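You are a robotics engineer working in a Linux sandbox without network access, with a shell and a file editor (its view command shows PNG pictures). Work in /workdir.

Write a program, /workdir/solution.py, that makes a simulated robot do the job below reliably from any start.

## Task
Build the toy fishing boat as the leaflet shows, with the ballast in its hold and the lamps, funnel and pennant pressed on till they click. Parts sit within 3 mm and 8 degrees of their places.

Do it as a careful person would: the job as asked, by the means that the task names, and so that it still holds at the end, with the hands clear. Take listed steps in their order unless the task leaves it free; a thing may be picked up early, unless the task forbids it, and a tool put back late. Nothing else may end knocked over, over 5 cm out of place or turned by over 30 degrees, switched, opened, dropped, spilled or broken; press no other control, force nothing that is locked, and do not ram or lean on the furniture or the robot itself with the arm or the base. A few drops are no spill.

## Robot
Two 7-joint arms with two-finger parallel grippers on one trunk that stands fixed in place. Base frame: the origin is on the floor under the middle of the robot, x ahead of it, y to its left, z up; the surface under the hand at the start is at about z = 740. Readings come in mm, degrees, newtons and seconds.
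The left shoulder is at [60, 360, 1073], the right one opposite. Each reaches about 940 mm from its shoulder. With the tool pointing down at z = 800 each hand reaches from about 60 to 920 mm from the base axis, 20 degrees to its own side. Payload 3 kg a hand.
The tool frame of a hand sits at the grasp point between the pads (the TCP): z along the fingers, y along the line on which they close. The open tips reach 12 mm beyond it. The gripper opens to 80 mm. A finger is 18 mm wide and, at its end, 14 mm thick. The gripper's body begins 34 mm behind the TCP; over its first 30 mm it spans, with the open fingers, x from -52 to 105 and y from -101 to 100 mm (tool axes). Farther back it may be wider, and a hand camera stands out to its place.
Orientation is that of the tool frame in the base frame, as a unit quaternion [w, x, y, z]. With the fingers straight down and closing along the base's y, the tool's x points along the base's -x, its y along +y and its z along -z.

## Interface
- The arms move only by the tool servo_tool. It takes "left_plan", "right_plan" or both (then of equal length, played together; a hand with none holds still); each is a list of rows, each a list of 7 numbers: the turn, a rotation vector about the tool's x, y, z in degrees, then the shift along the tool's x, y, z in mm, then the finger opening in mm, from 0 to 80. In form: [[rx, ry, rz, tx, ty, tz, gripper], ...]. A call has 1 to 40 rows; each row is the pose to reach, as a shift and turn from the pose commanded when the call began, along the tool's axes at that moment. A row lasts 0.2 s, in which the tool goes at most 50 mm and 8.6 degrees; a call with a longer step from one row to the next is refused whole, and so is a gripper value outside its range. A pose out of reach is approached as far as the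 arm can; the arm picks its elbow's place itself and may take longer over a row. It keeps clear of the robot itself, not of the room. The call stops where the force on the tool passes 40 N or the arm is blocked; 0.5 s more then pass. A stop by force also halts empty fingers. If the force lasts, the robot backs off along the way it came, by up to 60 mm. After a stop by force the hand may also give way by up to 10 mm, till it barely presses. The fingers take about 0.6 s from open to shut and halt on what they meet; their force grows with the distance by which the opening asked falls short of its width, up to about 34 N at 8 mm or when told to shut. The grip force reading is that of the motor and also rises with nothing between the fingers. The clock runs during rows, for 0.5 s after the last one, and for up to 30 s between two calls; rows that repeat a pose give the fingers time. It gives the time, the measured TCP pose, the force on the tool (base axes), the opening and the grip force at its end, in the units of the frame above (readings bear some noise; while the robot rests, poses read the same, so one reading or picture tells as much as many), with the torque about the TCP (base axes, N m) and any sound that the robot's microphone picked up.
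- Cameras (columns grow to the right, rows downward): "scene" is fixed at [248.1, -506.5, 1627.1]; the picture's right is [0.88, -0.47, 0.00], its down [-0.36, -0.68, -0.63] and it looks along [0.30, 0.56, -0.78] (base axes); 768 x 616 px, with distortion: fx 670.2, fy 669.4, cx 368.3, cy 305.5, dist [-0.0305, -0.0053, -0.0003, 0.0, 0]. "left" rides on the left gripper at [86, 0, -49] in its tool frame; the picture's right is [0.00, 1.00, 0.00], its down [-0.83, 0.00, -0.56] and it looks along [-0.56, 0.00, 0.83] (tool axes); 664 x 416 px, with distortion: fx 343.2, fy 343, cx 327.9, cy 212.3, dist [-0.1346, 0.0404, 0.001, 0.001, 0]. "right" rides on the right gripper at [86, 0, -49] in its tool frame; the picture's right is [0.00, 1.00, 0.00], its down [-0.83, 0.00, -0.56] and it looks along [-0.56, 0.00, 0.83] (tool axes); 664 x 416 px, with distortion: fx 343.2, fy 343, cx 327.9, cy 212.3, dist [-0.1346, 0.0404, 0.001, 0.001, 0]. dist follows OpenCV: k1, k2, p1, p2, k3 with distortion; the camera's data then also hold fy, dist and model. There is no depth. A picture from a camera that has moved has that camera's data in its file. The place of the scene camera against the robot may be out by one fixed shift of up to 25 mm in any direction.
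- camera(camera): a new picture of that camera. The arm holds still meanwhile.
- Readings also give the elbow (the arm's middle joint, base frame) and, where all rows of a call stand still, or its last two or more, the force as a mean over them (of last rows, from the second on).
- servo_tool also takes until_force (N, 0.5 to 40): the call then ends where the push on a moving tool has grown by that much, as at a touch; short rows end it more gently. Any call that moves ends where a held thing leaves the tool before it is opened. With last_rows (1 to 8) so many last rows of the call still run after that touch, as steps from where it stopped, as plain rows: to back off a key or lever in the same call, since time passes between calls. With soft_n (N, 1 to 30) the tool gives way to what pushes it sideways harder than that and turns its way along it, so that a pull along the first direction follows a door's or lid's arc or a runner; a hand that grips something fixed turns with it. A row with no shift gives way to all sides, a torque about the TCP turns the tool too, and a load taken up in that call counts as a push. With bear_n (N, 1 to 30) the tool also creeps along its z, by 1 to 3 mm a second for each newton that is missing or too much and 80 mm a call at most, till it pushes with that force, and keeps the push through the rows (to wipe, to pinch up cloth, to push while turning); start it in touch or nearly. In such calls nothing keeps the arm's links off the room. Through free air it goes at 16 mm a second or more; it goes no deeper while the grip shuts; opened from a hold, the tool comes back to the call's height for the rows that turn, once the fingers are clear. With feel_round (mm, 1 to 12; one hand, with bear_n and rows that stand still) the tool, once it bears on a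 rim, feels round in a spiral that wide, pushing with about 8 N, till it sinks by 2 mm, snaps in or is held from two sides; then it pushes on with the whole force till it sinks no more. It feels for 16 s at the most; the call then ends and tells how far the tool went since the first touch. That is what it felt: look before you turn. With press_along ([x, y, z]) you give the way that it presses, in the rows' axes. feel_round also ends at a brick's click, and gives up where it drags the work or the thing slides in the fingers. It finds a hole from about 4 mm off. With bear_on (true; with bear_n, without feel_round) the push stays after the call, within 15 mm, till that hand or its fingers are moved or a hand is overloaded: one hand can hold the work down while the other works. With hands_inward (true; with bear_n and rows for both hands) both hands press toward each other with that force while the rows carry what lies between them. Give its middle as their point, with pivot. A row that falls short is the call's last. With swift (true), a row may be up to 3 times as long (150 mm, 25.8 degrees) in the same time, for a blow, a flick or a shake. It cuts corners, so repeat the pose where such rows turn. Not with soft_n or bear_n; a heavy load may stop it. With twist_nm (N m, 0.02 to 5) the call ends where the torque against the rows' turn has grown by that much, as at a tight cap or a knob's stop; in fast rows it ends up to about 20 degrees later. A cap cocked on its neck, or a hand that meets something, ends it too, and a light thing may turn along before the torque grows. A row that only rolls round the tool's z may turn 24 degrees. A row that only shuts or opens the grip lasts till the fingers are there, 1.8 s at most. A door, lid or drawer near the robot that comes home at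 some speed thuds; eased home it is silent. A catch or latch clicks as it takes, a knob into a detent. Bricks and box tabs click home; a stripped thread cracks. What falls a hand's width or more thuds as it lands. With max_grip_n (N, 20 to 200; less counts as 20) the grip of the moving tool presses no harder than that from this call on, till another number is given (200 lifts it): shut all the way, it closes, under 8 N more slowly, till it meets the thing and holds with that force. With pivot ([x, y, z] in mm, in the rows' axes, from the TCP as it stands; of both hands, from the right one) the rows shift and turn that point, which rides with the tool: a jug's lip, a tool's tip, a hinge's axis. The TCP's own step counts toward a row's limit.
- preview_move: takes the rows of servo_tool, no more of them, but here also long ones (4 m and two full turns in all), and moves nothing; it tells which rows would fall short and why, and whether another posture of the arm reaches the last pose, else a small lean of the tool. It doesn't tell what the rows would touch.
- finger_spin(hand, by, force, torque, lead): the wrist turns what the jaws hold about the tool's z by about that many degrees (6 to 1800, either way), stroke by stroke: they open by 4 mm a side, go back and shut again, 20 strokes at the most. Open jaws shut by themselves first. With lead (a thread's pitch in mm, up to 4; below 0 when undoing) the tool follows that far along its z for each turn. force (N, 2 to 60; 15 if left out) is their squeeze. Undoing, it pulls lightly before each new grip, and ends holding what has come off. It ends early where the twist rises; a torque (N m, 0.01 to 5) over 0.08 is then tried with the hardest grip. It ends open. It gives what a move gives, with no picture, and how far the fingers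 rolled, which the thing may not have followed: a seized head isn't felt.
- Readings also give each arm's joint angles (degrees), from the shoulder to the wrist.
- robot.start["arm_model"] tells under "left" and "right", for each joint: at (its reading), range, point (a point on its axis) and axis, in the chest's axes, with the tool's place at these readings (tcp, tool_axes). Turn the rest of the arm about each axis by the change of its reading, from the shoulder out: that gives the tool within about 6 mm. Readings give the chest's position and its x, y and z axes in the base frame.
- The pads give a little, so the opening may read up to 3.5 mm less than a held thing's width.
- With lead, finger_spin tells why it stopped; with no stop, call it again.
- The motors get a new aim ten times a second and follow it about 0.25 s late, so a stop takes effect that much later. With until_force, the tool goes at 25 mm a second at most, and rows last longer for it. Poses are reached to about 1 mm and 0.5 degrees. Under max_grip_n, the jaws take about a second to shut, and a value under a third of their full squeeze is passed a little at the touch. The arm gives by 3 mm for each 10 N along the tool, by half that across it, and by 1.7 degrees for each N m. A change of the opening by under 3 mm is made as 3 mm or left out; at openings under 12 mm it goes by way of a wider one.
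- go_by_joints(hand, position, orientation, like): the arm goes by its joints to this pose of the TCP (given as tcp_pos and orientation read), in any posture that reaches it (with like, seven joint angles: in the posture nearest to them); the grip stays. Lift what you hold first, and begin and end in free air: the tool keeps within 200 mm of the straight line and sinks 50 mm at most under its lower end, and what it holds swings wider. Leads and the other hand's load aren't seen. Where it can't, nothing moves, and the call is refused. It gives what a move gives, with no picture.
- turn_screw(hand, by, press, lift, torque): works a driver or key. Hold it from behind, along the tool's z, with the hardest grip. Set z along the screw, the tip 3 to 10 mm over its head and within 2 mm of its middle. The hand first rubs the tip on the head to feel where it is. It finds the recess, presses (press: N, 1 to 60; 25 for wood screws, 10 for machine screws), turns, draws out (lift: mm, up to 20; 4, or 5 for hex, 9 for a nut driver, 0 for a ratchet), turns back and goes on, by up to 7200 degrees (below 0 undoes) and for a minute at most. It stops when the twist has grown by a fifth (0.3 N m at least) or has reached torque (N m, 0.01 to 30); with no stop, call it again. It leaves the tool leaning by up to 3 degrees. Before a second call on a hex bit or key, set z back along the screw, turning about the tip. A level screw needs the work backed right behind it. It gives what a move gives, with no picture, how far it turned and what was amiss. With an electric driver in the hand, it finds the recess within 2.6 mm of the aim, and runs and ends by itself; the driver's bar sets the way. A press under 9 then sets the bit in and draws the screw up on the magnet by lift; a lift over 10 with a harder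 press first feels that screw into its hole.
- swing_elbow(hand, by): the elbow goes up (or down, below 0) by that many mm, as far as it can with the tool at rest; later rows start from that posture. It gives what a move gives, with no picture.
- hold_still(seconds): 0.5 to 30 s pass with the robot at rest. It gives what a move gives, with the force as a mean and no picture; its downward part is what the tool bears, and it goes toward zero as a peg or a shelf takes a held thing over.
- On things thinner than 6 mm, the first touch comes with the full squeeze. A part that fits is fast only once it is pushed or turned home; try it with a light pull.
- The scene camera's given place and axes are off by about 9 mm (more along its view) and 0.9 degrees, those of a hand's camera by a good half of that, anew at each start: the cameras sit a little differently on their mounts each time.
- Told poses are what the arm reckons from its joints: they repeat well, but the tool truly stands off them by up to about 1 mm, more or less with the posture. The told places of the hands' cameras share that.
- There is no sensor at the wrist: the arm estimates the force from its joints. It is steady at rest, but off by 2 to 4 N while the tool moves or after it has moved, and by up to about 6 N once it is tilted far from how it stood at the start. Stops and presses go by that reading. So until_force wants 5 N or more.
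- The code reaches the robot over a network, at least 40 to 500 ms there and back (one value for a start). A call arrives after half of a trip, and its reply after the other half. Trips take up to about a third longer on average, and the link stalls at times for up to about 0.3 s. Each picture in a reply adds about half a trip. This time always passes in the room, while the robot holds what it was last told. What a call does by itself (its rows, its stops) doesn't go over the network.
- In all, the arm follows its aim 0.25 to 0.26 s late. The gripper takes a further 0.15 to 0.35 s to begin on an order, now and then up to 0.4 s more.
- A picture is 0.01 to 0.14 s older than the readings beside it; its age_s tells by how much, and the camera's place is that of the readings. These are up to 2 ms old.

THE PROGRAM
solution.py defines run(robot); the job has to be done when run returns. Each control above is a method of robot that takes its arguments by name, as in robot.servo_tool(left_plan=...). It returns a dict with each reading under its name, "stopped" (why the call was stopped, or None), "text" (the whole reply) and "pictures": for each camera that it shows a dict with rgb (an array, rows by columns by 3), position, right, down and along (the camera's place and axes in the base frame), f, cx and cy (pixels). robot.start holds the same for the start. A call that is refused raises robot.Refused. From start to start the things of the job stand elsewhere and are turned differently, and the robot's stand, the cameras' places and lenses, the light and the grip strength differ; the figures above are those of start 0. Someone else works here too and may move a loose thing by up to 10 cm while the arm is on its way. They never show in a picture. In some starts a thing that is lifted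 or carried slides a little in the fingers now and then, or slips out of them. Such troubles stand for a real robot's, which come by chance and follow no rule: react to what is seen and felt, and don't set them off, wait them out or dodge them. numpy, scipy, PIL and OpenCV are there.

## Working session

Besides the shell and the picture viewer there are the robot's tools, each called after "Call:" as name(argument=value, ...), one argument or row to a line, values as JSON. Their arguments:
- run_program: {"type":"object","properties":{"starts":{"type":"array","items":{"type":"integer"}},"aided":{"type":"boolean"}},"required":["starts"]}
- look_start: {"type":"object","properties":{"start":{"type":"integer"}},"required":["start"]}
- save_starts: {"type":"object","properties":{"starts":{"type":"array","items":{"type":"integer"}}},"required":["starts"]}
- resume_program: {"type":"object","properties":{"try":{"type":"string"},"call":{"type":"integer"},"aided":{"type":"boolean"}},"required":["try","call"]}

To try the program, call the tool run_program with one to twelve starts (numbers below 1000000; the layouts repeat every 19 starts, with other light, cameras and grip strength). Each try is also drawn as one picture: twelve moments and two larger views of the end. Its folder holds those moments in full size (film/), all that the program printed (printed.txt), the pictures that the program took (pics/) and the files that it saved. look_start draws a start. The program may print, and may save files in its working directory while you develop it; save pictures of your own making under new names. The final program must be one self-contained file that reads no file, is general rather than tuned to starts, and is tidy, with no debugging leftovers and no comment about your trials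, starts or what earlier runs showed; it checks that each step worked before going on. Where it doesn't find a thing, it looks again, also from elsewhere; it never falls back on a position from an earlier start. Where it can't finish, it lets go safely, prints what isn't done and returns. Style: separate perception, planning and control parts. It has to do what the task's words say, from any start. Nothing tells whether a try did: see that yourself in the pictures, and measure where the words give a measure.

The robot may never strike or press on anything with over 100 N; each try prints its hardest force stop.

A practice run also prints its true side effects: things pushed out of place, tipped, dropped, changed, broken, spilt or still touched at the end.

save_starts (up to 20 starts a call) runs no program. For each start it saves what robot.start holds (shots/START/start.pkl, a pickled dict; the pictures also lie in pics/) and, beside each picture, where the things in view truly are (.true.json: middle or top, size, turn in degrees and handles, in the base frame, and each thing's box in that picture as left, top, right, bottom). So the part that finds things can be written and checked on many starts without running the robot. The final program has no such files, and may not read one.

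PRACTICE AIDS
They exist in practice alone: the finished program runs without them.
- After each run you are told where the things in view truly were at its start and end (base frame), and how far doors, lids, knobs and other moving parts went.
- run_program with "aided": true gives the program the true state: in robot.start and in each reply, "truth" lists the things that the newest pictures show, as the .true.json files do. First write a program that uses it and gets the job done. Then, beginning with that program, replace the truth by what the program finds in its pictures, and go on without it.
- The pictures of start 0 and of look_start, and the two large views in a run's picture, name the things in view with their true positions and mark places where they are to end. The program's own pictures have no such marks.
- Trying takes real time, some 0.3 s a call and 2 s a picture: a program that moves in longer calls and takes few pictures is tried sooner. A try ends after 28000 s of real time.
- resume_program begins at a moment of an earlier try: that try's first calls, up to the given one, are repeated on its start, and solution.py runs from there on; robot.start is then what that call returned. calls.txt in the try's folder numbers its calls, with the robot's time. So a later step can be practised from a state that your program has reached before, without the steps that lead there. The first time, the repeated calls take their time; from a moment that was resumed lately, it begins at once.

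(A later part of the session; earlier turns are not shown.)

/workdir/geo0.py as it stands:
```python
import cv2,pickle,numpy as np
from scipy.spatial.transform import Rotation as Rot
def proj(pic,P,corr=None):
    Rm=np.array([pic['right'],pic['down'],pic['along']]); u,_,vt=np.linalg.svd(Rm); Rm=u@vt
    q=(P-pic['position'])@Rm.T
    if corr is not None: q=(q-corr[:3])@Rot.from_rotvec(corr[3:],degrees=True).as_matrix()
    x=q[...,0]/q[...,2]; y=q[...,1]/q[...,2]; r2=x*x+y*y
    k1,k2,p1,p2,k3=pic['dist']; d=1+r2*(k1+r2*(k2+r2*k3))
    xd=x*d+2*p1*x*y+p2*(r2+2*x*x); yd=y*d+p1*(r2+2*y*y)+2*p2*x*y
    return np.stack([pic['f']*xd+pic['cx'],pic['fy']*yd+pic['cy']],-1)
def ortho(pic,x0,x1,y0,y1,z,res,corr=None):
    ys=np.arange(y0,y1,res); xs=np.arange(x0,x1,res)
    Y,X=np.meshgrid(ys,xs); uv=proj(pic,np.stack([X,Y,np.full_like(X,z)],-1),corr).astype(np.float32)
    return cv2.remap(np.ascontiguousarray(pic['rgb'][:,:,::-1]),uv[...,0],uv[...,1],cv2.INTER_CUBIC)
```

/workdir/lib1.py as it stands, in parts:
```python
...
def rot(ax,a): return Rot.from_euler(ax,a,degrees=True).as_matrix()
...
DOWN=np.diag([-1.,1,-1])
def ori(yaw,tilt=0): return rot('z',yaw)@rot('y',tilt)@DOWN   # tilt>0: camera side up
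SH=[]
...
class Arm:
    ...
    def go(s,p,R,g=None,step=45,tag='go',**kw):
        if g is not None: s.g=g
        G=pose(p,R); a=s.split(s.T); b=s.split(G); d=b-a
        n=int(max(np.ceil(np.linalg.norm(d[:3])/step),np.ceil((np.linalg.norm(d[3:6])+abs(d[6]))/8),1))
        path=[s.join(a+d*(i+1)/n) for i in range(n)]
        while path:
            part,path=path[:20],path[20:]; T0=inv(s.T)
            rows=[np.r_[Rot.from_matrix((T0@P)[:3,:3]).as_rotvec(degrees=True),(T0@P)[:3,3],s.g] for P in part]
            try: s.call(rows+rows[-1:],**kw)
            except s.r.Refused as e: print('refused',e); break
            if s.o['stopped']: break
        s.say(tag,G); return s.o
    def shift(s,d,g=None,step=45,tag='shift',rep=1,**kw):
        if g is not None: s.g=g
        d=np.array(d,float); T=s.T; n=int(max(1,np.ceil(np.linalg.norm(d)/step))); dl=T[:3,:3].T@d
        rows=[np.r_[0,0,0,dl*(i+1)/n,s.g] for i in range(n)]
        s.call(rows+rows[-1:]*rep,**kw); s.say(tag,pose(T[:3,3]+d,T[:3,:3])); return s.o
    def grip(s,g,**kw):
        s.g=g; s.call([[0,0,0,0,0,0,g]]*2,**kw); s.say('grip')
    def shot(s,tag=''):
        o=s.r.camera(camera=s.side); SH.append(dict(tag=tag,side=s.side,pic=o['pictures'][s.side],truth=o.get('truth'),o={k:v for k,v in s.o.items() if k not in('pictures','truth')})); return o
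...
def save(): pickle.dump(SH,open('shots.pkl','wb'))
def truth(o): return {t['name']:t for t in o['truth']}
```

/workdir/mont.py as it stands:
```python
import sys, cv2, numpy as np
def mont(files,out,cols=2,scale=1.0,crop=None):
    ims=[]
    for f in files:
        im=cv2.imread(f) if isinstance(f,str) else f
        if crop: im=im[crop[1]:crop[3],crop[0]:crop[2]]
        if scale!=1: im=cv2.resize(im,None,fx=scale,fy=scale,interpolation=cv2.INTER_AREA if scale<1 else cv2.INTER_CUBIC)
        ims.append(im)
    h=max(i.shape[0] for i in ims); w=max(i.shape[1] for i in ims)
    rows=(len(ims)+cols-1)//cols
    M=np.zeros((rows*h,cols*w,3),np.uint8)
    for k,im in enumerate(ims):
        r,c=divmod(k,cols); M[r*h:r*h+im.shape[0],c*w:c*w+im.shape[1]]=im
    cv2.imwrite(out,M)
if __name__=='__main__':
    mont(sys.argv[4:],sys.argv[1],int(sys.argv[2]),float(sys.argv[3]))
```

```bash
cd /workdir; tail -12 runs/010_start0/log.txt | cut -c1-250; python - <<'E'
import pickle,cv2,numpy as np
from mont import mont
S=pickle.load(open('runs/010_start0/shots.pkl','rb'))
mont([s['pic']['rgb'][:,:,::-1] for s in S],'v/a.png',2,1.0)
E
```

```text
go right 214.5 [ 681.9 -147.2  845.5] err [-0.1 -0.2  0.5] [-0.08 -0.08  0.16] F [0.5, -0.4, -0.2] w 0.0 26.7 q [15.4, 35.6, 3.8, 102.4, -3.6, 42.0, -69.0] []
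shift right 220.1 [ 682.8 -146.6  775.2] err [ 0.9  0.6 -0.3] [0. 0. 0.] F [0.2, 1.5, 0.1] w 0.0 26.1 q [15.6, 43.7, 3.6, 100.4, -4.5, 35.9, -68.4] []
go right 221.8 [ 681.4 -147.2 1000.5] err [-1.4 -0.6  0.5] [ 0.24 -0.08  0.16] F [-1.1, 0.9, 1.3] w 0.0 26.5 q [15.2, 22.4, 4.2, 98.6, -1.7, 58.9, -70.3] []
go right 224.9 [ 520.9 -118.9 1049.3] err [ 0.9  1.1 -0.7] [ 0.11 -0.34 -0.46] F [0.7, 1.7, 0.5] w 40.1 0.0 q [24.8, -3.5, 2.8, 126.1, 0.1, 57.0, 28.0] []
go left 227.4 [ 436.9  160.4 1075.1] err [-83.1  522.1    8.95] [-75.81 -66.53  10.08] F [2.4, -2.0, 1.5] w 79.9 0.1 q [7.0, -7.2, 32.8, 125.8, -25.4, 87.1, 18.1] ['left hand out of reach, approached as far as the arm can: row 9 (row 9: the arm would
go left 228.3 [ 437.1  160.5 1075.2] err [-82.9  481.02 107.09] [-97.65 -71.25  -4.71] F [2.6, -2.2, 1.6] w 79.9 0.1 q [7.0, -7.2, 32.8, 125.9, -25.4, 87.0, 18.1] ['left hand out of reach, approached as far as the arm can: row 1 (row 1: the arm would
go right 231.6 [ 519.9 -120.6 1050.2] err [-0.1 -0.6  0.2] [-0.08  0.24  0.32] F [-0.1, 0.9, -0.5] w 40.1 0.1 q [26.3, -3.5, 1.2, 125.9, 0.1, 57.8, -62.8] []
go left 232.3 [ 436.9  160.8 1075.2] err [-83.1  522.5    9.05] [-75.91 -66.54  10.2 ] F [2.4, -2.4, 1.2] w 79.9 0.2 q [7.0, -7.3, 32.8, 125.9, -25.4, 87.0, 18.0] ['left hand out of reach, approached as far as the arm can: row 1 (row 1: the arm would
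go left 233.2 [ 436.9  160.8 1075.2] err [-83.1  481.32 107.09] [-97.65 -71.25  -4.71] F [2.5, -2.4, 1.3] w 79.9 0.0 q [7.0, -7.3, 32.8, 125.9, -25.4, 87.0, 18.0] ['left hand out of reach, approached as far as the arm can: row 1 (row 1: the arm would
go right 236.4 [ 519.7 -120.2 1050.2] err [-0.3 -0.2  0.2] [-0.11 -0.11  0.11] F [-0.6, -0.1, 1.6] w 40.1 0.0 q [28.1, -3.7, -0.5, 126.1, -0.2, 57.5, -152.3] []
go left 237.2 [ 436.9  160.8 1075.2] err [-83.1  522.5    9.05] [-75.91 -66.54  10.2 ] F [2.3, -2.0, 1.3] w 79.9 0.0 q [7.0, -7.3, 32.8, 125.9, -25.4, 87.0, 18.0] ['left hand out of reach, approached as far as the arm can: row 1 (row 1: the arm would
go left 238.0 [ 436.9  160.8 1075.2] err [-83.1  481.32 107.09] [-97.65 -71.25  -4.71] F [2.3, -2.2, 1.2] w 79.9 0.1 q [7.0, -7.3, 32.8, 125.9, -25.4, 87.0, 18.0] ['left hand out of reach, approached as far as the arm can: row 1 (row 1: the arm would
```

View /workdir/v/a.png

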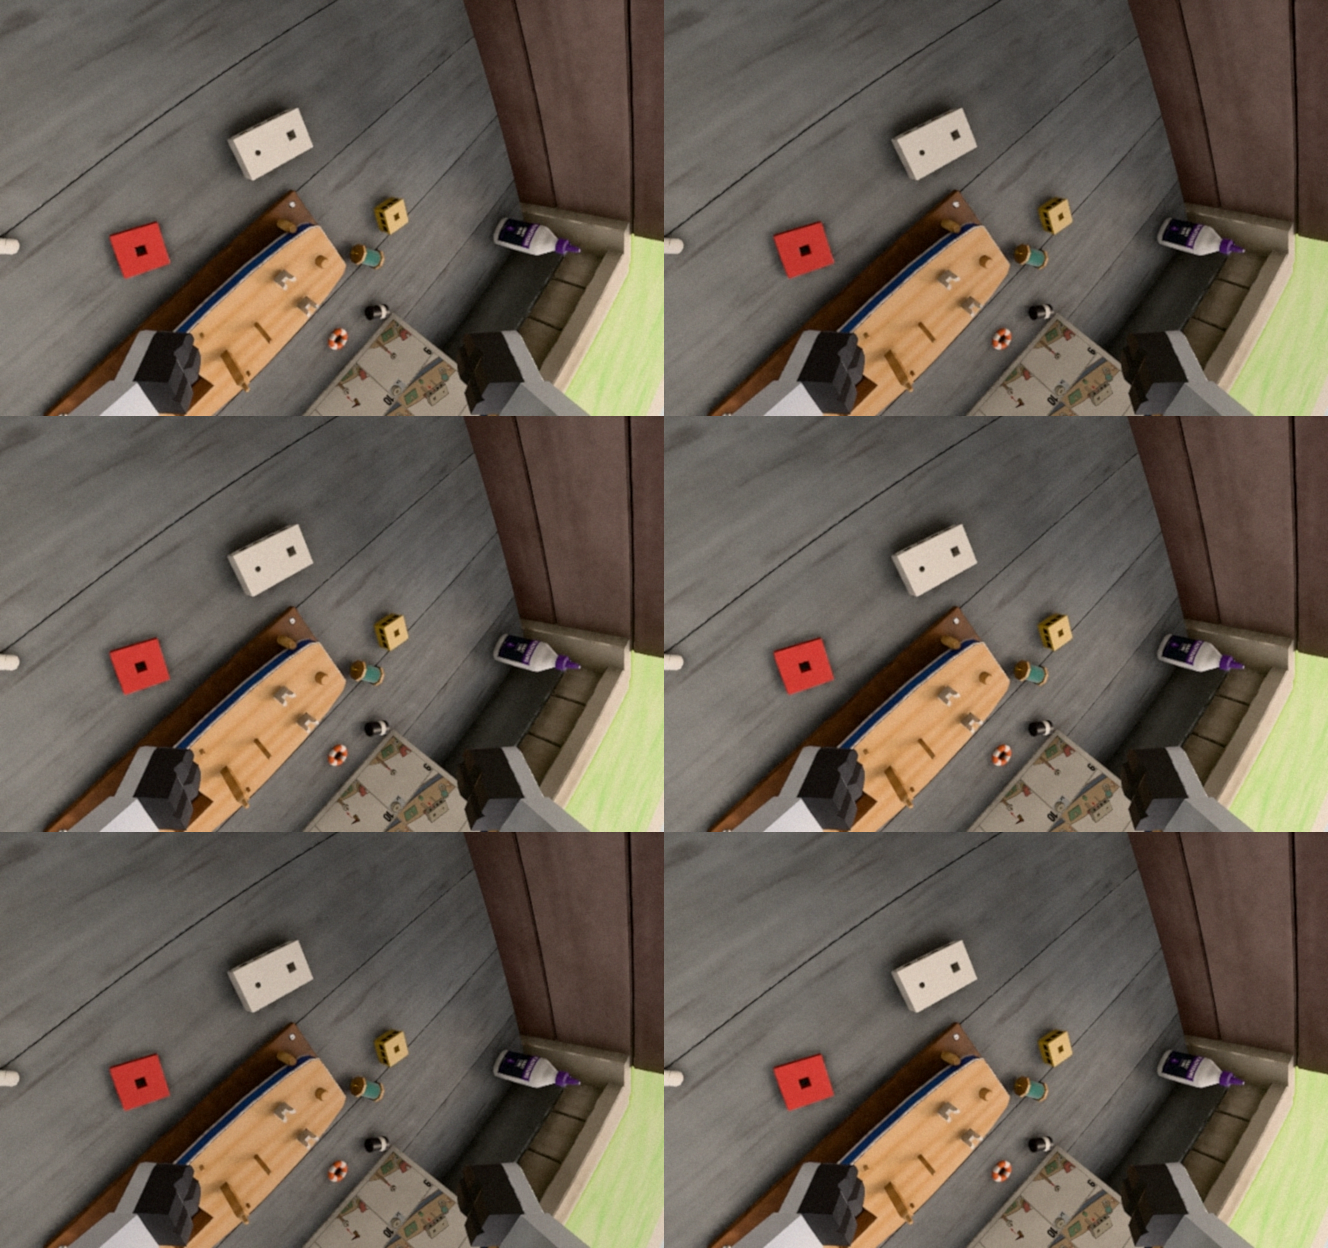

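```bash
cd /workdir; cat > exp1.py <<'E'
def run(robot):
    R=Arm(robot,'right'); L=Arm(robot,'left')
    L.go([400,400,1080],DOWN)
    R.go([480,-180,1050],DOWN,40)
    for t in (90,112):
        Rl=ori(-90,-(t-34))
        L.go(np.array([480,-180,1120])-Rl@(np.array([86,0,-49.])+np.array([-0.56,0,0.83])*330),Rl,80)
        for yaw in (0,90,180) if t==90 else (180,90,0):
            R.go([480,-180,1050],ori(yaw),40); L.shot('hand'); SH[-1]['other']=R.T
    save()
E
sed -i 's#abs(d\[6\]))/8)#abs(d[6]))/7.5)#' lib1.py; cat lib1.py exp1.py > solution.py
```

```text
(no output)
```

Call:
run_program(
  starts=[3],
  aided=true,
)

```text
start 3: the program ran to its end; ended at 29 s after 16 calls; force stops 0; side effects: none; picture: runs/011_start3/film.png
truly, at the start (base frame, mm): ballast weight middle [526.0, -332.0, 750.0], turned 26.0 degrees; hatch cover middle [702.0, -429.0, 751.0], turned -89.0 degrees; deck house middle [655.0, 260.0, 752.0], turned -139.0 degrees; wheelhouse middle [529.0, 259.0, 753.0], turned -167.0 degrees; wheelhouse roof middle [730.0, 12.0, 744.0], turned -173.0 degrees; net drum middle [743.0, 88.0, 755.0], turned 98.0 degrees; toy lifebuoy middle [453.0, 165.0, 745.0], turned 3.0 degrees; mast middle [730.0, -277.0, 809.0], turned -56.0 degrees; lookout tub middle [512.0, -429.0, 747.0], turned 93.0 degrees; roof lamp middle [445.0, -180.0, 747.0], turned -73.0 degrees; port lamp middle [647.0, -368.0, 747.0], turned 64.0 degrees; starboard lamp middle [887.0, -265.0, 747.0], turned 49.0 degrees; ship funnel middle [493.0, -42.0, 752.0], turned -43.0 degrees; pennant middle [403.0, -53.0, 745.0], turned -32.0 degrees; toy hull middle [610.0, -50.0, 809.0], turned -90.0 degrees; mast block middle [730.0, -277.0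, 754.0], turned -56.0 degrees
truly, at the end (base frame, mm): ballast weight middle [526.0, -332.0, 750.0], turned 26.0 degrees; hatch cover middle [702.0, -429.0, 751.0], turned -89.0 degrees; deck house middle [655.0, 260.0, 752.0], turned -139.0 degrees; wheelhouse middle [529.0, 259.0, 753.0], turned -167.0 degrees; wheelhouse roof middle [730.0, 12.0, 744.0], turned -173.0 degrees; net drum middle [743.0, 88.0, 755.0], turned 98.0 degrees; toy lifebuoy middle [453.0, 165.0, 745.0], turned 3.0 degrees; mast middle [730.0, -277.0, 809.0], turned -56.0 degrees; lookout tub middle [512.0, -429.0, 747.0], turned 93.0 degrees; roof lamp middle [445.0, -180.0, 747.0], turned -73.0 degrees; port lamp middle [647.0, -368.0, 747.0], turned 64.0 degrees; starboard lamp middle [887.0, -265.0, 747.0], turned 49.0 degrees; ship funnel middle [493.0, -42.0, 752.0], turned -43.0 degrees; pennant middle [403.0, -53.0, 745.0], turned -32.0 degrees; toy hull middle [610.0, -50.0, 809.0], turned -90.0 degrees; mast block middle [730.0, -277.0, 754.0], turned -56.0 degrees
```

```bash
cd /workdir; python - <<'E'
import pickle,cv2,numpy as np
from mont import mont
from geo0 import proj
S=pickle.load(open('runs/011_start3/shots.pkl','rb'))
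ims=[]
for s in S:
    T=s['other']; p=s['pic']; d=T[:3,:3].T@(p['position']-T[:3,3]); ax=1 if abs(d[0])>abs(d[1]) else 0
    a=np.arange(-150,150,.5); z=np.arange(-280,30,.5); A,Z=np.meshgrid(a,z); P=np.zeros(A.shape+(3,)); P[...,ax]=A; P[...,2]=Z
    uv=proj(p,P@T[:3,:3].T+T[:3,3]).astype(np.float32); im=cv2.remap(np.ascontiguousarray(p['rgb'][:,:,::-1]),uv[...,0],uv[...,1],cv2.INTER_CUBIC)
    im=(255*(im/255)**.7).astype(np.uint8)
    for v in range(-140,150,20): im[::8,(v+150)*2]=(0,255,255); cv2.putText(im,str(v),((v+150)*2-10,10),0,.35,(0,255,255))
    for v in range(-260,30,20): im[(v+280)*2,::8]=(0,255,255); cv2.putText(im,str(v),(0,(v+280)*2),0,.35,(0,255,255))
    cv2.putText(im,'xy'[ax]+str(d.round()),(200,40),0,.6,(0,0,255)); ims.append(im)
mont(ims,'v/a.png',3,1.0)
E
```

```text
(no output)
```

View /workdir/v/a.png

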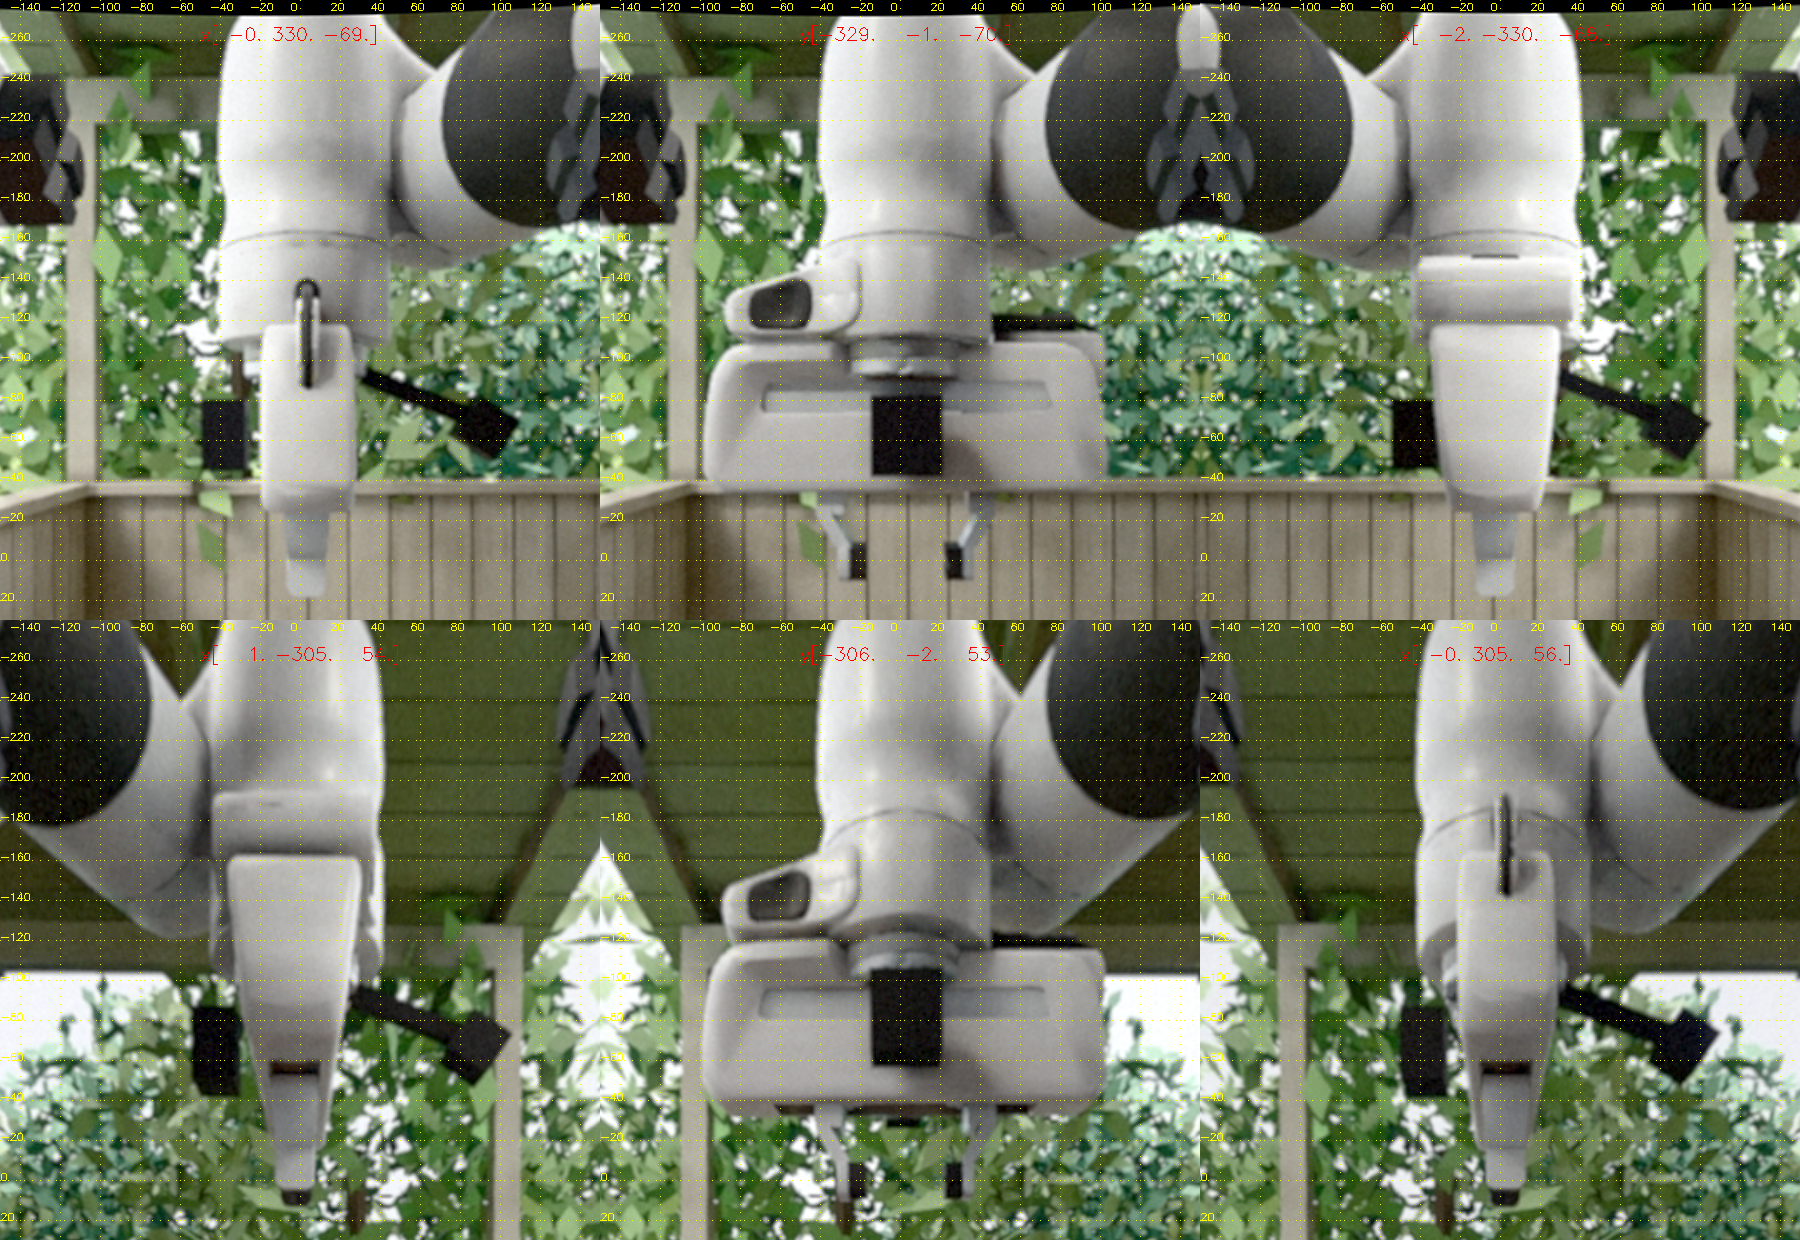

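```bash
cd /workdir; python - <<'E'
import pickle
s=pickle.load(open('shots/0/start.pkl','rb'))
m=s['arm_model']; print(m.keys()); print(m['left']); print(m['right'])
print([k for k in s if k not in('pictures',)])
E
cat > exp2.py <<'E'
def tr(a,n):
    t=truth(a.shot(n)).get(n); 
    print(n,t and (t['centre'],t['yaw'],t['tilt'])); return t
def erect(a,c,yaw,s,t0,t1,g,n,h=16.0,spot=(430,-330),y1=90,ax=7,lie=1):
    d=rot('z',yaw)[:,0]; O=ori(yaw+180,t0); p=np.r_[c[:2]+d[:2]*s,740+h]
    a.go([*a.T[:2,3],950],a.T[:3,:3]); a.go([*p[:2],950],O,g); a.go(p+[0,0,15],O); a.go(p,O,step=4,until_force=6); a.shot(n); a.grip(0); a.shot(n); print('w',a.o['right_width'],a.o['right_force'])
    a.go([*p[:2],880],O); a.shot(n); O=ori(y1,t1); a.go([*spot,880],O); a.go([*spot,770],O); a.shot(n); a.shift([0,0,-22],step=1,until_force=5); print('touch',a.T[:3,3],a.o['stopped'],a.extra)
    a.shot(n); a.grip(g); a.shot(n); a.shift([0,0,120],step=20); a.go([*spot,880],ori(y1)); return tr(a,n)
def run(robot):
    R=Arm(robot,'right'); L=Arm(robot,'left')
    L.go([400,400,1080],DOWN)
    for t in (0,20,35,55,62,-20,-40,-46):
        O=ori(90,t); R.go([400,-380,830],O,30)
        zz=max(12*np.cos(np.radians(t))+9*abs(np.sin(np.radians(t))),max((O@np.array(v))[2]*-1 for v in ((-52,0,-45),(95,0,-49),(105,0,-65))))
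        R.go([400,-380,740+zz+6],O); R.shift([0,0,-20],step=.6,until_force=5); print(t,round(zz,1),round(R.T[2,3]-740,1),R.o['right_force'])
    R.go([400,-380,900],ori(90))
    print('truth' in R.o)
    t=erect(R,np.array([576,-337.]),30,13-10,-31,50,26,'port lamp',spot=(420,-400))
    p=np.array(t['centre']); O=ori(0)
    R.go([*p[:2],830],O,30); R.go([*p[:2],756],O,step=15); R.shot('g'); R.grip(0); R.shot('g'); print('w',R.o['right_width']); R.go([*p[:2],920],O)
    q=np.array([610-42,100-6,798+16.]); R.go(q+[0,0,100],O); R.go(q+[0,0,25],O); R.go(q+[0,0,12],O); R.go(q+[0,0,12],O);R.shot('g')
    for f in (5,8,8,8):
        R.shift([0,0,-16],step=.6,until_force=f); print(R.T[:3,3]-q,R.o['right_force'],R.extra); R.shot('g')
        if 'click' in R.o['text']: break
    R.grip(24); R.shift([0,0,80]); tr(R,'port lamp')
    t=erect(R,np.array([576,-271.]),19,10-17.5,-31,50,24,'pennant',spot=(420,-330))
    # ballast
    O=ori(56); R.go([717,-320,950],O,20); R.go([717,-320,762],O,step=20); R.grip(0); print('w',R.o['right_width']); R.go([717,-320,950],O)
    O=ori(90); R.go([610,33,950],O); R.go([610,33,826],O); R.go([610,33,826],O); R.shot('b'); R.shift([0,0,-45],step=1.5,until_force=6); print(R.T[:3,3],R.o['right_force'],R.extra); R.shot('b')
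    R.grip(9); print('w',R.o['right_width']); R.shift([0,0,100],step=15); tr(R,'ballast weight')
    save()
E
cat lib1.py exp2.py > solution.py
```

```text
dict_keys(['left', 'right'])
{'at': [1.89, -19.65, 0.93, 144.02, 0.39, 55.67, 2.56], 'range': [[-164.0, 164.0], [-99.0, 99.0], [-164.0, 164.0], [6.0, 174.0], [-164.0, 164.0], [-33.0, 179.0], [-209.0, 119.0]], 'point': [[60.0, 360.0, 0.0], [60.0, 360.0, 0.0], [-46.2, 363.5, 297.6], [31.4, 359.6, 325.3], [394.5, 342.8, 176.6], [394.5, 342.8, 176.6], [482.4, 338.9, 69.6]], 'axis': [[0.0, 0.0, -1.0], [0.033, 0.9995, 0.0], [0.3361, -0.0111, -0.9418], [0.0483, 0.9988, 0.0055], [-0.8246, 0.0368, 0.5646], [0.0445, 0.999, -0.0001], [0.0008, 0.0001, 1.0]], 'slides': [False, False, False, False, False, False, False], 'tcp': [482.3, 338.9, -30.4], 'tool_axes': [[-1.0, -0.0001, 0.0008], [-0.0001, 1.0, -0.0001], [-0.0008, -0.0001, -1.0]]}
{'at': [31.78, -15.14, 9.09, 133.7, 2.69, 61.32, 39.26], 'range': [[-164.0, 164.0], [-99.0, 99.0], [-164.0, 164.0], [6.0, 174.0], [-164.0, 164.0], [-33.0, 179.0], [-209.0, 119.0]], 'point': [[60.0, -360.0, 0.0], [60.0, -360.0, 0.0], [-10.1, -403.4, 305.0], [49.8, -351.0, 326.3], [338.8, -109.8, 214.0], [338.8, -109.8, 214.0], [406.9, -54.1, 107.0]], 'axis': [[0.0, 0.0, 1.0], [-0.5266, 0.8501, 0.0], [-0.222, -0.1375, 0.9653], [-0.6497, 0.7591, -0.0413], [0.679, 0.555, -0.4806], [-0.6329, 0.7743, 0.0], [-0.0006, -0.0005, -1.0]], 'slides': [False, False, False, False, False, False, False], 'tcp': [406.8, -54.2, 7.0], 'tool_axes': [[-1.0, 0.0, 0.0006], [0.0, 1.0, -0.0005], [-0.0006, -0.0005, -1.0]]}
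['stopped', 'text', 'clock', 'left_tcp_pos', 'left_orientation', 'left_force', 'left_torque', 'left_width', 'left_grip_force', 'left_joint angles', 'left_elbow', 'right_tcp_pos', 'right_orientation', 'right_force', 'right_torque', 'right_width', 'right_grip_force', 'right_joint angles', 'right_elbow', 'chest position', 'chest axes', 'arm_model']
```

Call:
run_program(
  starts=[0],
  aided=true,
)

```text
start 0: the program ran to its end; ended at 163 s after 103 calls; force stops 1, the hardest at 40 N; side effects: none; picture: runs/012_start0/film.png
truly, at the start (base frame, mm): ballast weight middle [717.0, -320.0, 750.0], turned 56.0 degrees; hatch cover middle [543.0, -148.0, 751.0], turned 68.0 degrees; deck house middle [468.0, 300.0, 752.0], turned 79.0 degrees; wheelhouse middle [679.0, 399.0, 753.0], turned 76.0 degrees; wheelhouse roof middle [468.0, 108.0, 744.0], turned -25.0 degrees; net drum middle [700.0, 325.0, 755.0], turned 121.0 degrees; toy lifebuoy middle [784.0, 209.0, 745.0], turned 125.0 degrees; mast middle [660.0, -197.0, 809.0], turned -61.0 degrees; lookout tub middle [453.0, -150.0, 747.0], turned -123.0 degrees; roof lamp middle [381.0, 26.0, 747.0], turned 42.0 degrees; port lamp middle [576.0, -337.0, 747.0], turned 30.0 degrees; starboard lamp middle [738.0, -99.0, 747.0], turned 138.0 degrees; ship funnel middle [805.0, 288.0, 752.0], turned 45.0 degrees; pennant middle [576.0, -271.0, 745.0], turned 109.0 degrees; toy hull middle [610.0, 100.0, 809.0], turned -90.0 degrees; mast block middle [660.0, -197.0, 754.0], turned -61.0 degrees
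truly, at the end (base frame, mm): ballast weight middle [610.0, 33.0, 779.0], turned 90.0 degrees; hatch cover middle [543.0, -148.0, 751.0], turned 68.0 degrees; deck house middle [468.0, 300.0, 752.0], turned 79.0 degrees; wheelhouse middle [679.0, 399.0, 753.0], turned 76.0 degrees; wheelhouse roof middle [468.0, 108.0, 744.0], turned -25.0 degrees; net drum middle [700.0, 325.0, 755.0], turned 121.0 degrees; toy lifebuoy middle [784.0, 209.0, 745.0], turned 125.0 degrees; mast middle [662.0, -196.0, 809.0], turned -61.0 degrees; lookout tub middle [453.0, -150.0, 747.0], turned -123.0 degrees; roof lamp middle [381.0, 26.0, 747.0], turned 42.0 degrees; port lamp middle [568.0, 94.0, 807.0], turned 87.0 degrees; starboard lamp middle [738.0, -99.0, 747.0], turned 138.0 degrees; ship funnel middle [805.0, 288.0, 752.0], turned 45.0 degrees; pennant middle [576.0, -271.0, 745.0], turned 109.0 degrees; toy hull middle [610.0, 100.0, 809.0], turned -90.0 degrees; mast block middle [662.0, -196.0, 754.0], turned -61.0 degrees
0 12.0 12.5 [-0.5, 1.2, -0.9]
20 14.4 14.7 [-0.4, -0.4, 0.3]
35 15.0 14.9 [0.2, 0.6, 0.1]
55 16.8 17.0 [0.5, 1.3, 1.0]
62 24.8 24.4 [-0.6, 2.0, 1.3]
-20 14.4 14.5 [-1.0, 0.3, -0.4]
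-40 23.5 23.7 [-0.6, 0.9, 0.7]
-46 34.3 33.8 [-2.6, 0.9, 1.4]
True
w 13.0 [0.6, 0.4, -0.3]
touch [ 420.4 -399.9  756.2] stopped in row 16 (right hand): the force on the tool changed by as much as was asked; the commanded pose now lies on the row's line, as far along as the tool got ["stopped in row 16 (right hand): the force on the tool changed by as much as was asked; the commanded pose now lies on the row's line, as far along as the tool got"]
port lamp ([421.0, -407.0, 750.0], 87.0, 0)
w 13.4
[-0.1  0.   6.1] [0.3, -0.9, 0.7] ["stopped in row 14 (right hand): the force on the tool changed by as much as was asked; the commanded pose now lies on the row's line, as far along as the tool got"]
[0.  0.  6.1] [-0.2, -1.0, 1.3] ["stopped in row 8 (right hand): the force on the tool changed by as much as was asked; the commanded pose now lies on the row's line, as far along as the tool got"]
[ 0.  -0.1  6.1] [-0.1, -0.1, 0.6] ["stopped in row 8 (right hand): the force on the tool changed by as much as was asked; the commanded pose now lies on the row's line, as far along as the tool got"]
[-0.1 -0.1  6. ] [-0.3, -0.4, 0.6] ["stopped in row 7 (right hand): the force on the tool changed by as much as was asked; the commanded pose now lies on the row's line, as far along as the tool got"]
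port lamp ([568.0, 94.0, 807.0], 87.0, 0)
w 0.0 [0.4, -0.8, 1.1]
touch [ 420.2 -330.1  754.6] stopped in row 19 (right hand): the force on the tool changed by as much as was asked; the commanded pose now lies on the row's line, as far along as the tool got ['stops so far: 1, the hardest at 40 N', "stopped in row 19 (right hand): the force on the tool changed by as much as was asked; the commanded pose now lies on the row's line, as far along as the tool got"]
pennant ([576.0, -271.0, 745.0], 109.0, 99)
w 5.5
[609.7  32.9 792.7] [-0.1, -0.5, 1.5] ['stops so far: 1, the hardest at 40 N', "stopped in row 24 (right hand): the force on the tool changed by as much as was asked; the commanded pose now lies on the row's line, as far along as the tool got"]
w 9.1
ballast weight ([610.0, 33.0, 779.0], 90.0, 0)
```

```bash
cd /workdir; sed -n '26,75p' runs/012_start0/log.txt | sed 's/q \[[^]]*\]//' | cut -c1-190; python - <<'E'
import pickle,cv2,numpy as np
from mont import mont
S=pickle.load(open('runs/012_start0/shots.pkl','rb'))
print([s['tag'] for s in S])
mont([(255*(s['pic']['rgb'][176:,180:480,::-1]/255)**.8).astype(np.uint8) for s in S[:15]+S[-3:]],'v/a.png',6,1.0)
E
```

```text
go right 52.0 [ 398.8 -381.1  899.8] err [-1.2 -1.1 -0.2] [ 0.16 -0.32 -0.16] F [-0.8, 0.5, 0.2] w 30.0 0.1  []
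go right 53.1 [ 398.7 -380.9  949.8] err [-0.1  0.2 -0.2] [0. 0. 0.] F [-0.1, 0.3, 0.1] w 30.0 0.0  []
go right 58.8 [ 578.8 -335.   949.7] err [ 0.2  0.5 -0.3] [ 0.01 -0.13 -0.15] F [-2.3, 0.4, -1.0] w 25.9 0.2  []
go right 60.4 [ 577.6 -335.8  770.5] err [-1.  -0.3 -0.5] [-0.22  0.33  0.36] F [-1.0, 1.9, 1.3] w 25.9 0.0  []
go right 61.9 [ 579.  -336.3  756.4] err [ 0.4 -0.8  0.4] [ 0.3   0.06 -0.25] F [0.6, 0.5, -0.4] w 25.9 0.0  []
grip right 63.3 [ 579.  -336.3  756.4]  F [0.6, 0.4, -0.3] w 13.0 34.4  []
go right 64.8 [ 578.1 -334.4  879.9] err [-0.5  1.1 -0.1] [-0.15 -0.06 -0.24] F [-0.5, -0.9, -2.6] w 13.0 34.0  []
go right 70.7 [ 419.8 -399.5  880. ] err [-0.2  0.5  0. ] [-0.2  -0.18 -0.  ] F [-2.0, 0.3, 0.2] w 13.0 33.9  []
go right 72.1 [ 420.  -400.6  770. ] err [ 0.  -0.6  0. ] [ 0.09 -0.18 -0.19] F [-1.9, 1.1, -1.0] w 13.0 34.0  []
shift right 76.0 [ 420.4 -399.9  756.2] err [0.4 0.7 8.2] [-0.14 -0.07  0.03] F [-0.6, 1.3, 0.5] w 13.0 34.0  ["stopped in row 16 (right hand): the force on the tool changed by as much as wa
grip right 77.4 [ 420.5 -399.9  756.2]  F [-0.4, 1.5, 0.3] w 25.9 0.0  []
shift right 79.5 [ 421.2 -399.9  876.2] err [0.7 0.  0. ] [ 0.11 -0.04  0.11] F [-0.6, 1.2, -1.1] w 25.9 0.1  []
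go right 81.6 [ 419.6 -400.8  880.3] err [-0.4 -0.8  0.3] [ 0.08  0.08 -0.32] F [-1.3, 2.2, -0.6] w 25.9 0.0  []
go right 84.8 [ 420.7 -406.6  829.8] err [-0.3  0.4 -0.2] [0.11 0.   0.11] F [-0.8, 0.0, 0.3] w 30.0 0.0  []
go right 86.6 [ 420.1 -407.   755.4] err [-0.9  0.  -0.6] [-0.34  0.23 -0.23] F [-0.7, 0.0, 1.5] w 30.0 0.1  []
grip right 88.0 [ 420.2 -406.9  755.4]  F [-0.7, 0.0, 1.4] w 13.4 33.7  []
go right 90.2 [ 421.3 -408.5  921.1] err [ 0.3 -1.5  1.1] [ 0.11 -0.11  0.11] F [-0.7, 0.1, 0.1] w 13.4 33.9  []
go right 93.3 [567.4  95.  913.4] err [-0.6  1.  -0.6] [ 0.11 -0.11  0.23] F [-2.0, 1.0, -0.2] w 13.4 33.3  []
go right 94.5 [568.2  93.5 839.4] err [ 0.2 -0.5  0.4] [-0.11  0.11 -0.46] F [-0.7, 0.5, -0.5] w 13.4 34.1  []
go right 95.4 [568.3  93.6 825.8] err [ 0.3 -0.4 -0.2] [-0.11  0.11  0.11] F [-0.8, 0.4, 0.8] w 13.4 34.3  []
go right 96.3 [567.4  94.  825.8] err [-0.6  0.  -0.2] [-0.11  0.11  0.11] F [0.1, 0.8, 1.4] w 13.4 33.7  []
shift right 99.8 [567.9  94.  820.1] err [ 0.5  0.  10.3] [ 0.46 -0.23 -0.  ] F [0.3, -0.9, 0.7] w 13.4 34.1  ["stopped in row 14 (right hand): the force on the tool changed by as much as wa
shift right 102.0 [568.   94.  820.1] err [ 0.1  0.  16. ] [0. 0. 0.] F [-0.2, -1.0, 1.3] w 13.4 34.4  ["stopped in row 8 (right hand): the force on the tool changed by as much as was asked;
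shift right 104.2 [568.   93.9 820.1] err [ 0.  -0.1 16. ] [0. 0. 0.] F [-0.1, -0.1, 0.6] w 13.4 34.3  ["stopped in row 8 (right hand): the force on the tool changed by as much as was asked;
shift right 106.3 [567.9  93.9 820. ] err [-0.1  0.  15.9] [0. 0. 0.] F [-0.3, -0.4, 0.6] w 13.4 34.2  ["stopped in row 7 (right hand): the force on the tool changed by as much as was asked;
grip right 107.8 [568.  94. 820.]  F [-0.5, -0.5, 0.4] w 24.5 0.2  []
shift right 108.9 [568.   94.8 899.7] err [ 0.   0.8 -0.3] [-0.23  0.11 -0.  ] F [-0.8, 1.4, 0.7] w 24.5 0.1  []
go right 110.1 [567.5  94.8 950. ] err [-0.5  0.   0. ] [0. 0. 0.] F [-1.5, 0.5, 0.5] w 24.5 0.0  []
go right 117.8 [ 568.4 -272.9  949.7] err [-0.51  0.54 -0.3 ] [ 0.23 -0.16 -0.18] F [-0.9, 0.8, -0.4] w 24.5 0.1  []
go right 119.5 [ 567.2 -273.8  775.2] err [-1.71 -0.36  4.2 ] [0.24 0.32 0.14] F [-3.2, 0.0, 0.8] w 24.5 0.0  ['stops so far: 1, the hardest at 40 N', 'stopped in row 5 (right hand): the for
go right 120.5 [ 567.9 -273.7  774.6] err [-1.01 -0.26 18.6 ] [0.42 0.13 0.23] F [-1.2, 0.4, 2.4] w 24.5 0.1  ['stops so far: 1, the hardest at 40 N', "stopped in row 2 (right hand): the for
grip right 121.9 [ 568.1 -273.6  775. ]  F [0.4, -0.8, 1.1] w 0.0 23.0  ['stops so far: 1, the hardest at 40 N']
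go right 123.4 [ 568.9 -273.8  879.1] err [-0.01 -0.36 -0.9 ] [ 0.04  0.29 -0.15] F [-0.7, 1.6, -0.7] w 0.0 23.9  ['stops so far: 1, the hardest at 40 N']
go right 129.4 [ 419.8 -330.7  880.2] err [-0.2 -0.7  0.2] [ 0.17 -0.11  0.14] F [0.5, 1.5, 0.5] w 0.0 23.4  ['stops so far: 1, the hardest at 40 N']
go right 130.8 [ 419.1 -330.3  769.9] err [-0.9 -0.3 -0.1] [-0.05  0.03  0.07] F [-0.7, 0.9, 0.3] w 0.0 24.2  ['stops so far: 1, the hardest at 40 N']
shift right 135.1 [ 420.2 -330.1  754.6] err [1.1 0.2 6.7] [0.03 0.03 0.07] F [0.0, 0.1, -0.2] w 0.0 23.2  ['stops so far: 1, the hardest at 40 N', "stopped in row 19 (right hand): the force
grip right 136.6 [ 420.3 -330.1  754.6]  F [0.0, 0.0, 0.0] w 24.0 0.0  ['stops so far: 1, the hardest at 40 N']
shift right 138.6 [ 419.5 -330.   874.6] err [-0.8  0.1  0. ] [0.03 0.03 0.07] F [-0.6, 1.5, -0.1] w 24.0 0.0  ['stops so far: 1, the hardest at 40 N']
go right 140.7 [ 420.2 -330.4  879.8] err [ 0.2 -0.4 -0.2] [-0.32 -0.32 -0.16] F [-0.5, 1.3, -0.2] w 24.0 0.0  ['stops so far: 1, the hardest at 40 N']
go right 142.9 [ 718.1 -319.4  947.9] err [ 1.1  0.6 -2.1] [ 0.04  0.41 -0.05] F [-1.5, 0.1, -0.4] w 19.9 0.0  ['stops so far: 1, the hardest at 40 N']
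go right 145.7 [ 716.5 -320.   763.4] err [-0.5  0.   1.4] [ 0.21 -0.15  0.05] F [-1.5, 0.4, -0.2] w 19.9 0.0  ['stops so far: 1, the hardest at 40 N']
grip right 147.0 [ 716.4 -320.   763.3]  F [-1.3, 1.0, 0.1] w 5.5 33.5  ['stops so far: 1, the hardest at 40 N']
go right 148.8 [ 717.5 -319.5  949.6] err [ 0.5  0.5 -0.4] [-0.2  -0.11 -0.05] F [-1.6, 0.5, -1.8] w 5.5 34.7  ['stops so far: 1, the hardest at 40 N']
go right 151.3 [609.8  32.9 950.5] err [-0.2 -0.1  0.5] [0.4  0.08 0.08] F [-0.9, 0.3, -0.8] w 5.5 34.1  ['stops so far: 1, the hardest at 40 N']
go right 152.7 [610.5  32.5 826.3] err [ 0.5 -0.5  0.3] [-0.32  0.    0.08] F [-1.2, 1.4, -2.2] w 5.5 34.1  ['stops so far: 1, the hardest at 40 N']
go right 153.6 [609.4  32.9 825.7] err [-0.6 -0.1 -0.3] [-0.32  0.    0.08] F [-0.5, 1.0, -2.2] w 5.5 33.7  ['stops so far: 1, the hardest at 40 N']
shift right 159.1 [609.7  32.9 792.7] err [ 0.3  0.  12. ] [-0.    0.    0.08] F [-0.1, -0.5, 1.5] w 5.5 34.0  ['stops so far: 1, the hardest at 40 N', "stopped in row 24 (right hand): the f
grip right 160.7 [609.7  32.9 792.6]  F [-0.1, -0.6, 1.4] w 9.1 0.1  ['stops so far: 1, the hardest at 40 N']
shift right 162.8 [609.8  32.5 892.8] err [ 0.1 -0.4  0.2] [ 0.   -0.   -0.16] F [-1.0, -0.2, 1.2] w 9.1 0.1  ['stops so far: 1, the hardest at 40 N']
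['port lamp', 'port lamp', 'port lamp', 'port lamp', 'port lamp', 'port lamp', 'port lamp', 'g', 'g', 'g', 'g', 'g', 'g', 'g', 'port lamp', 'pennant', 'pennant', 'pennant', 'pennant', 'pennant', 'pennant', 'pennant', 'b', 'b', 'ballast weight']
```

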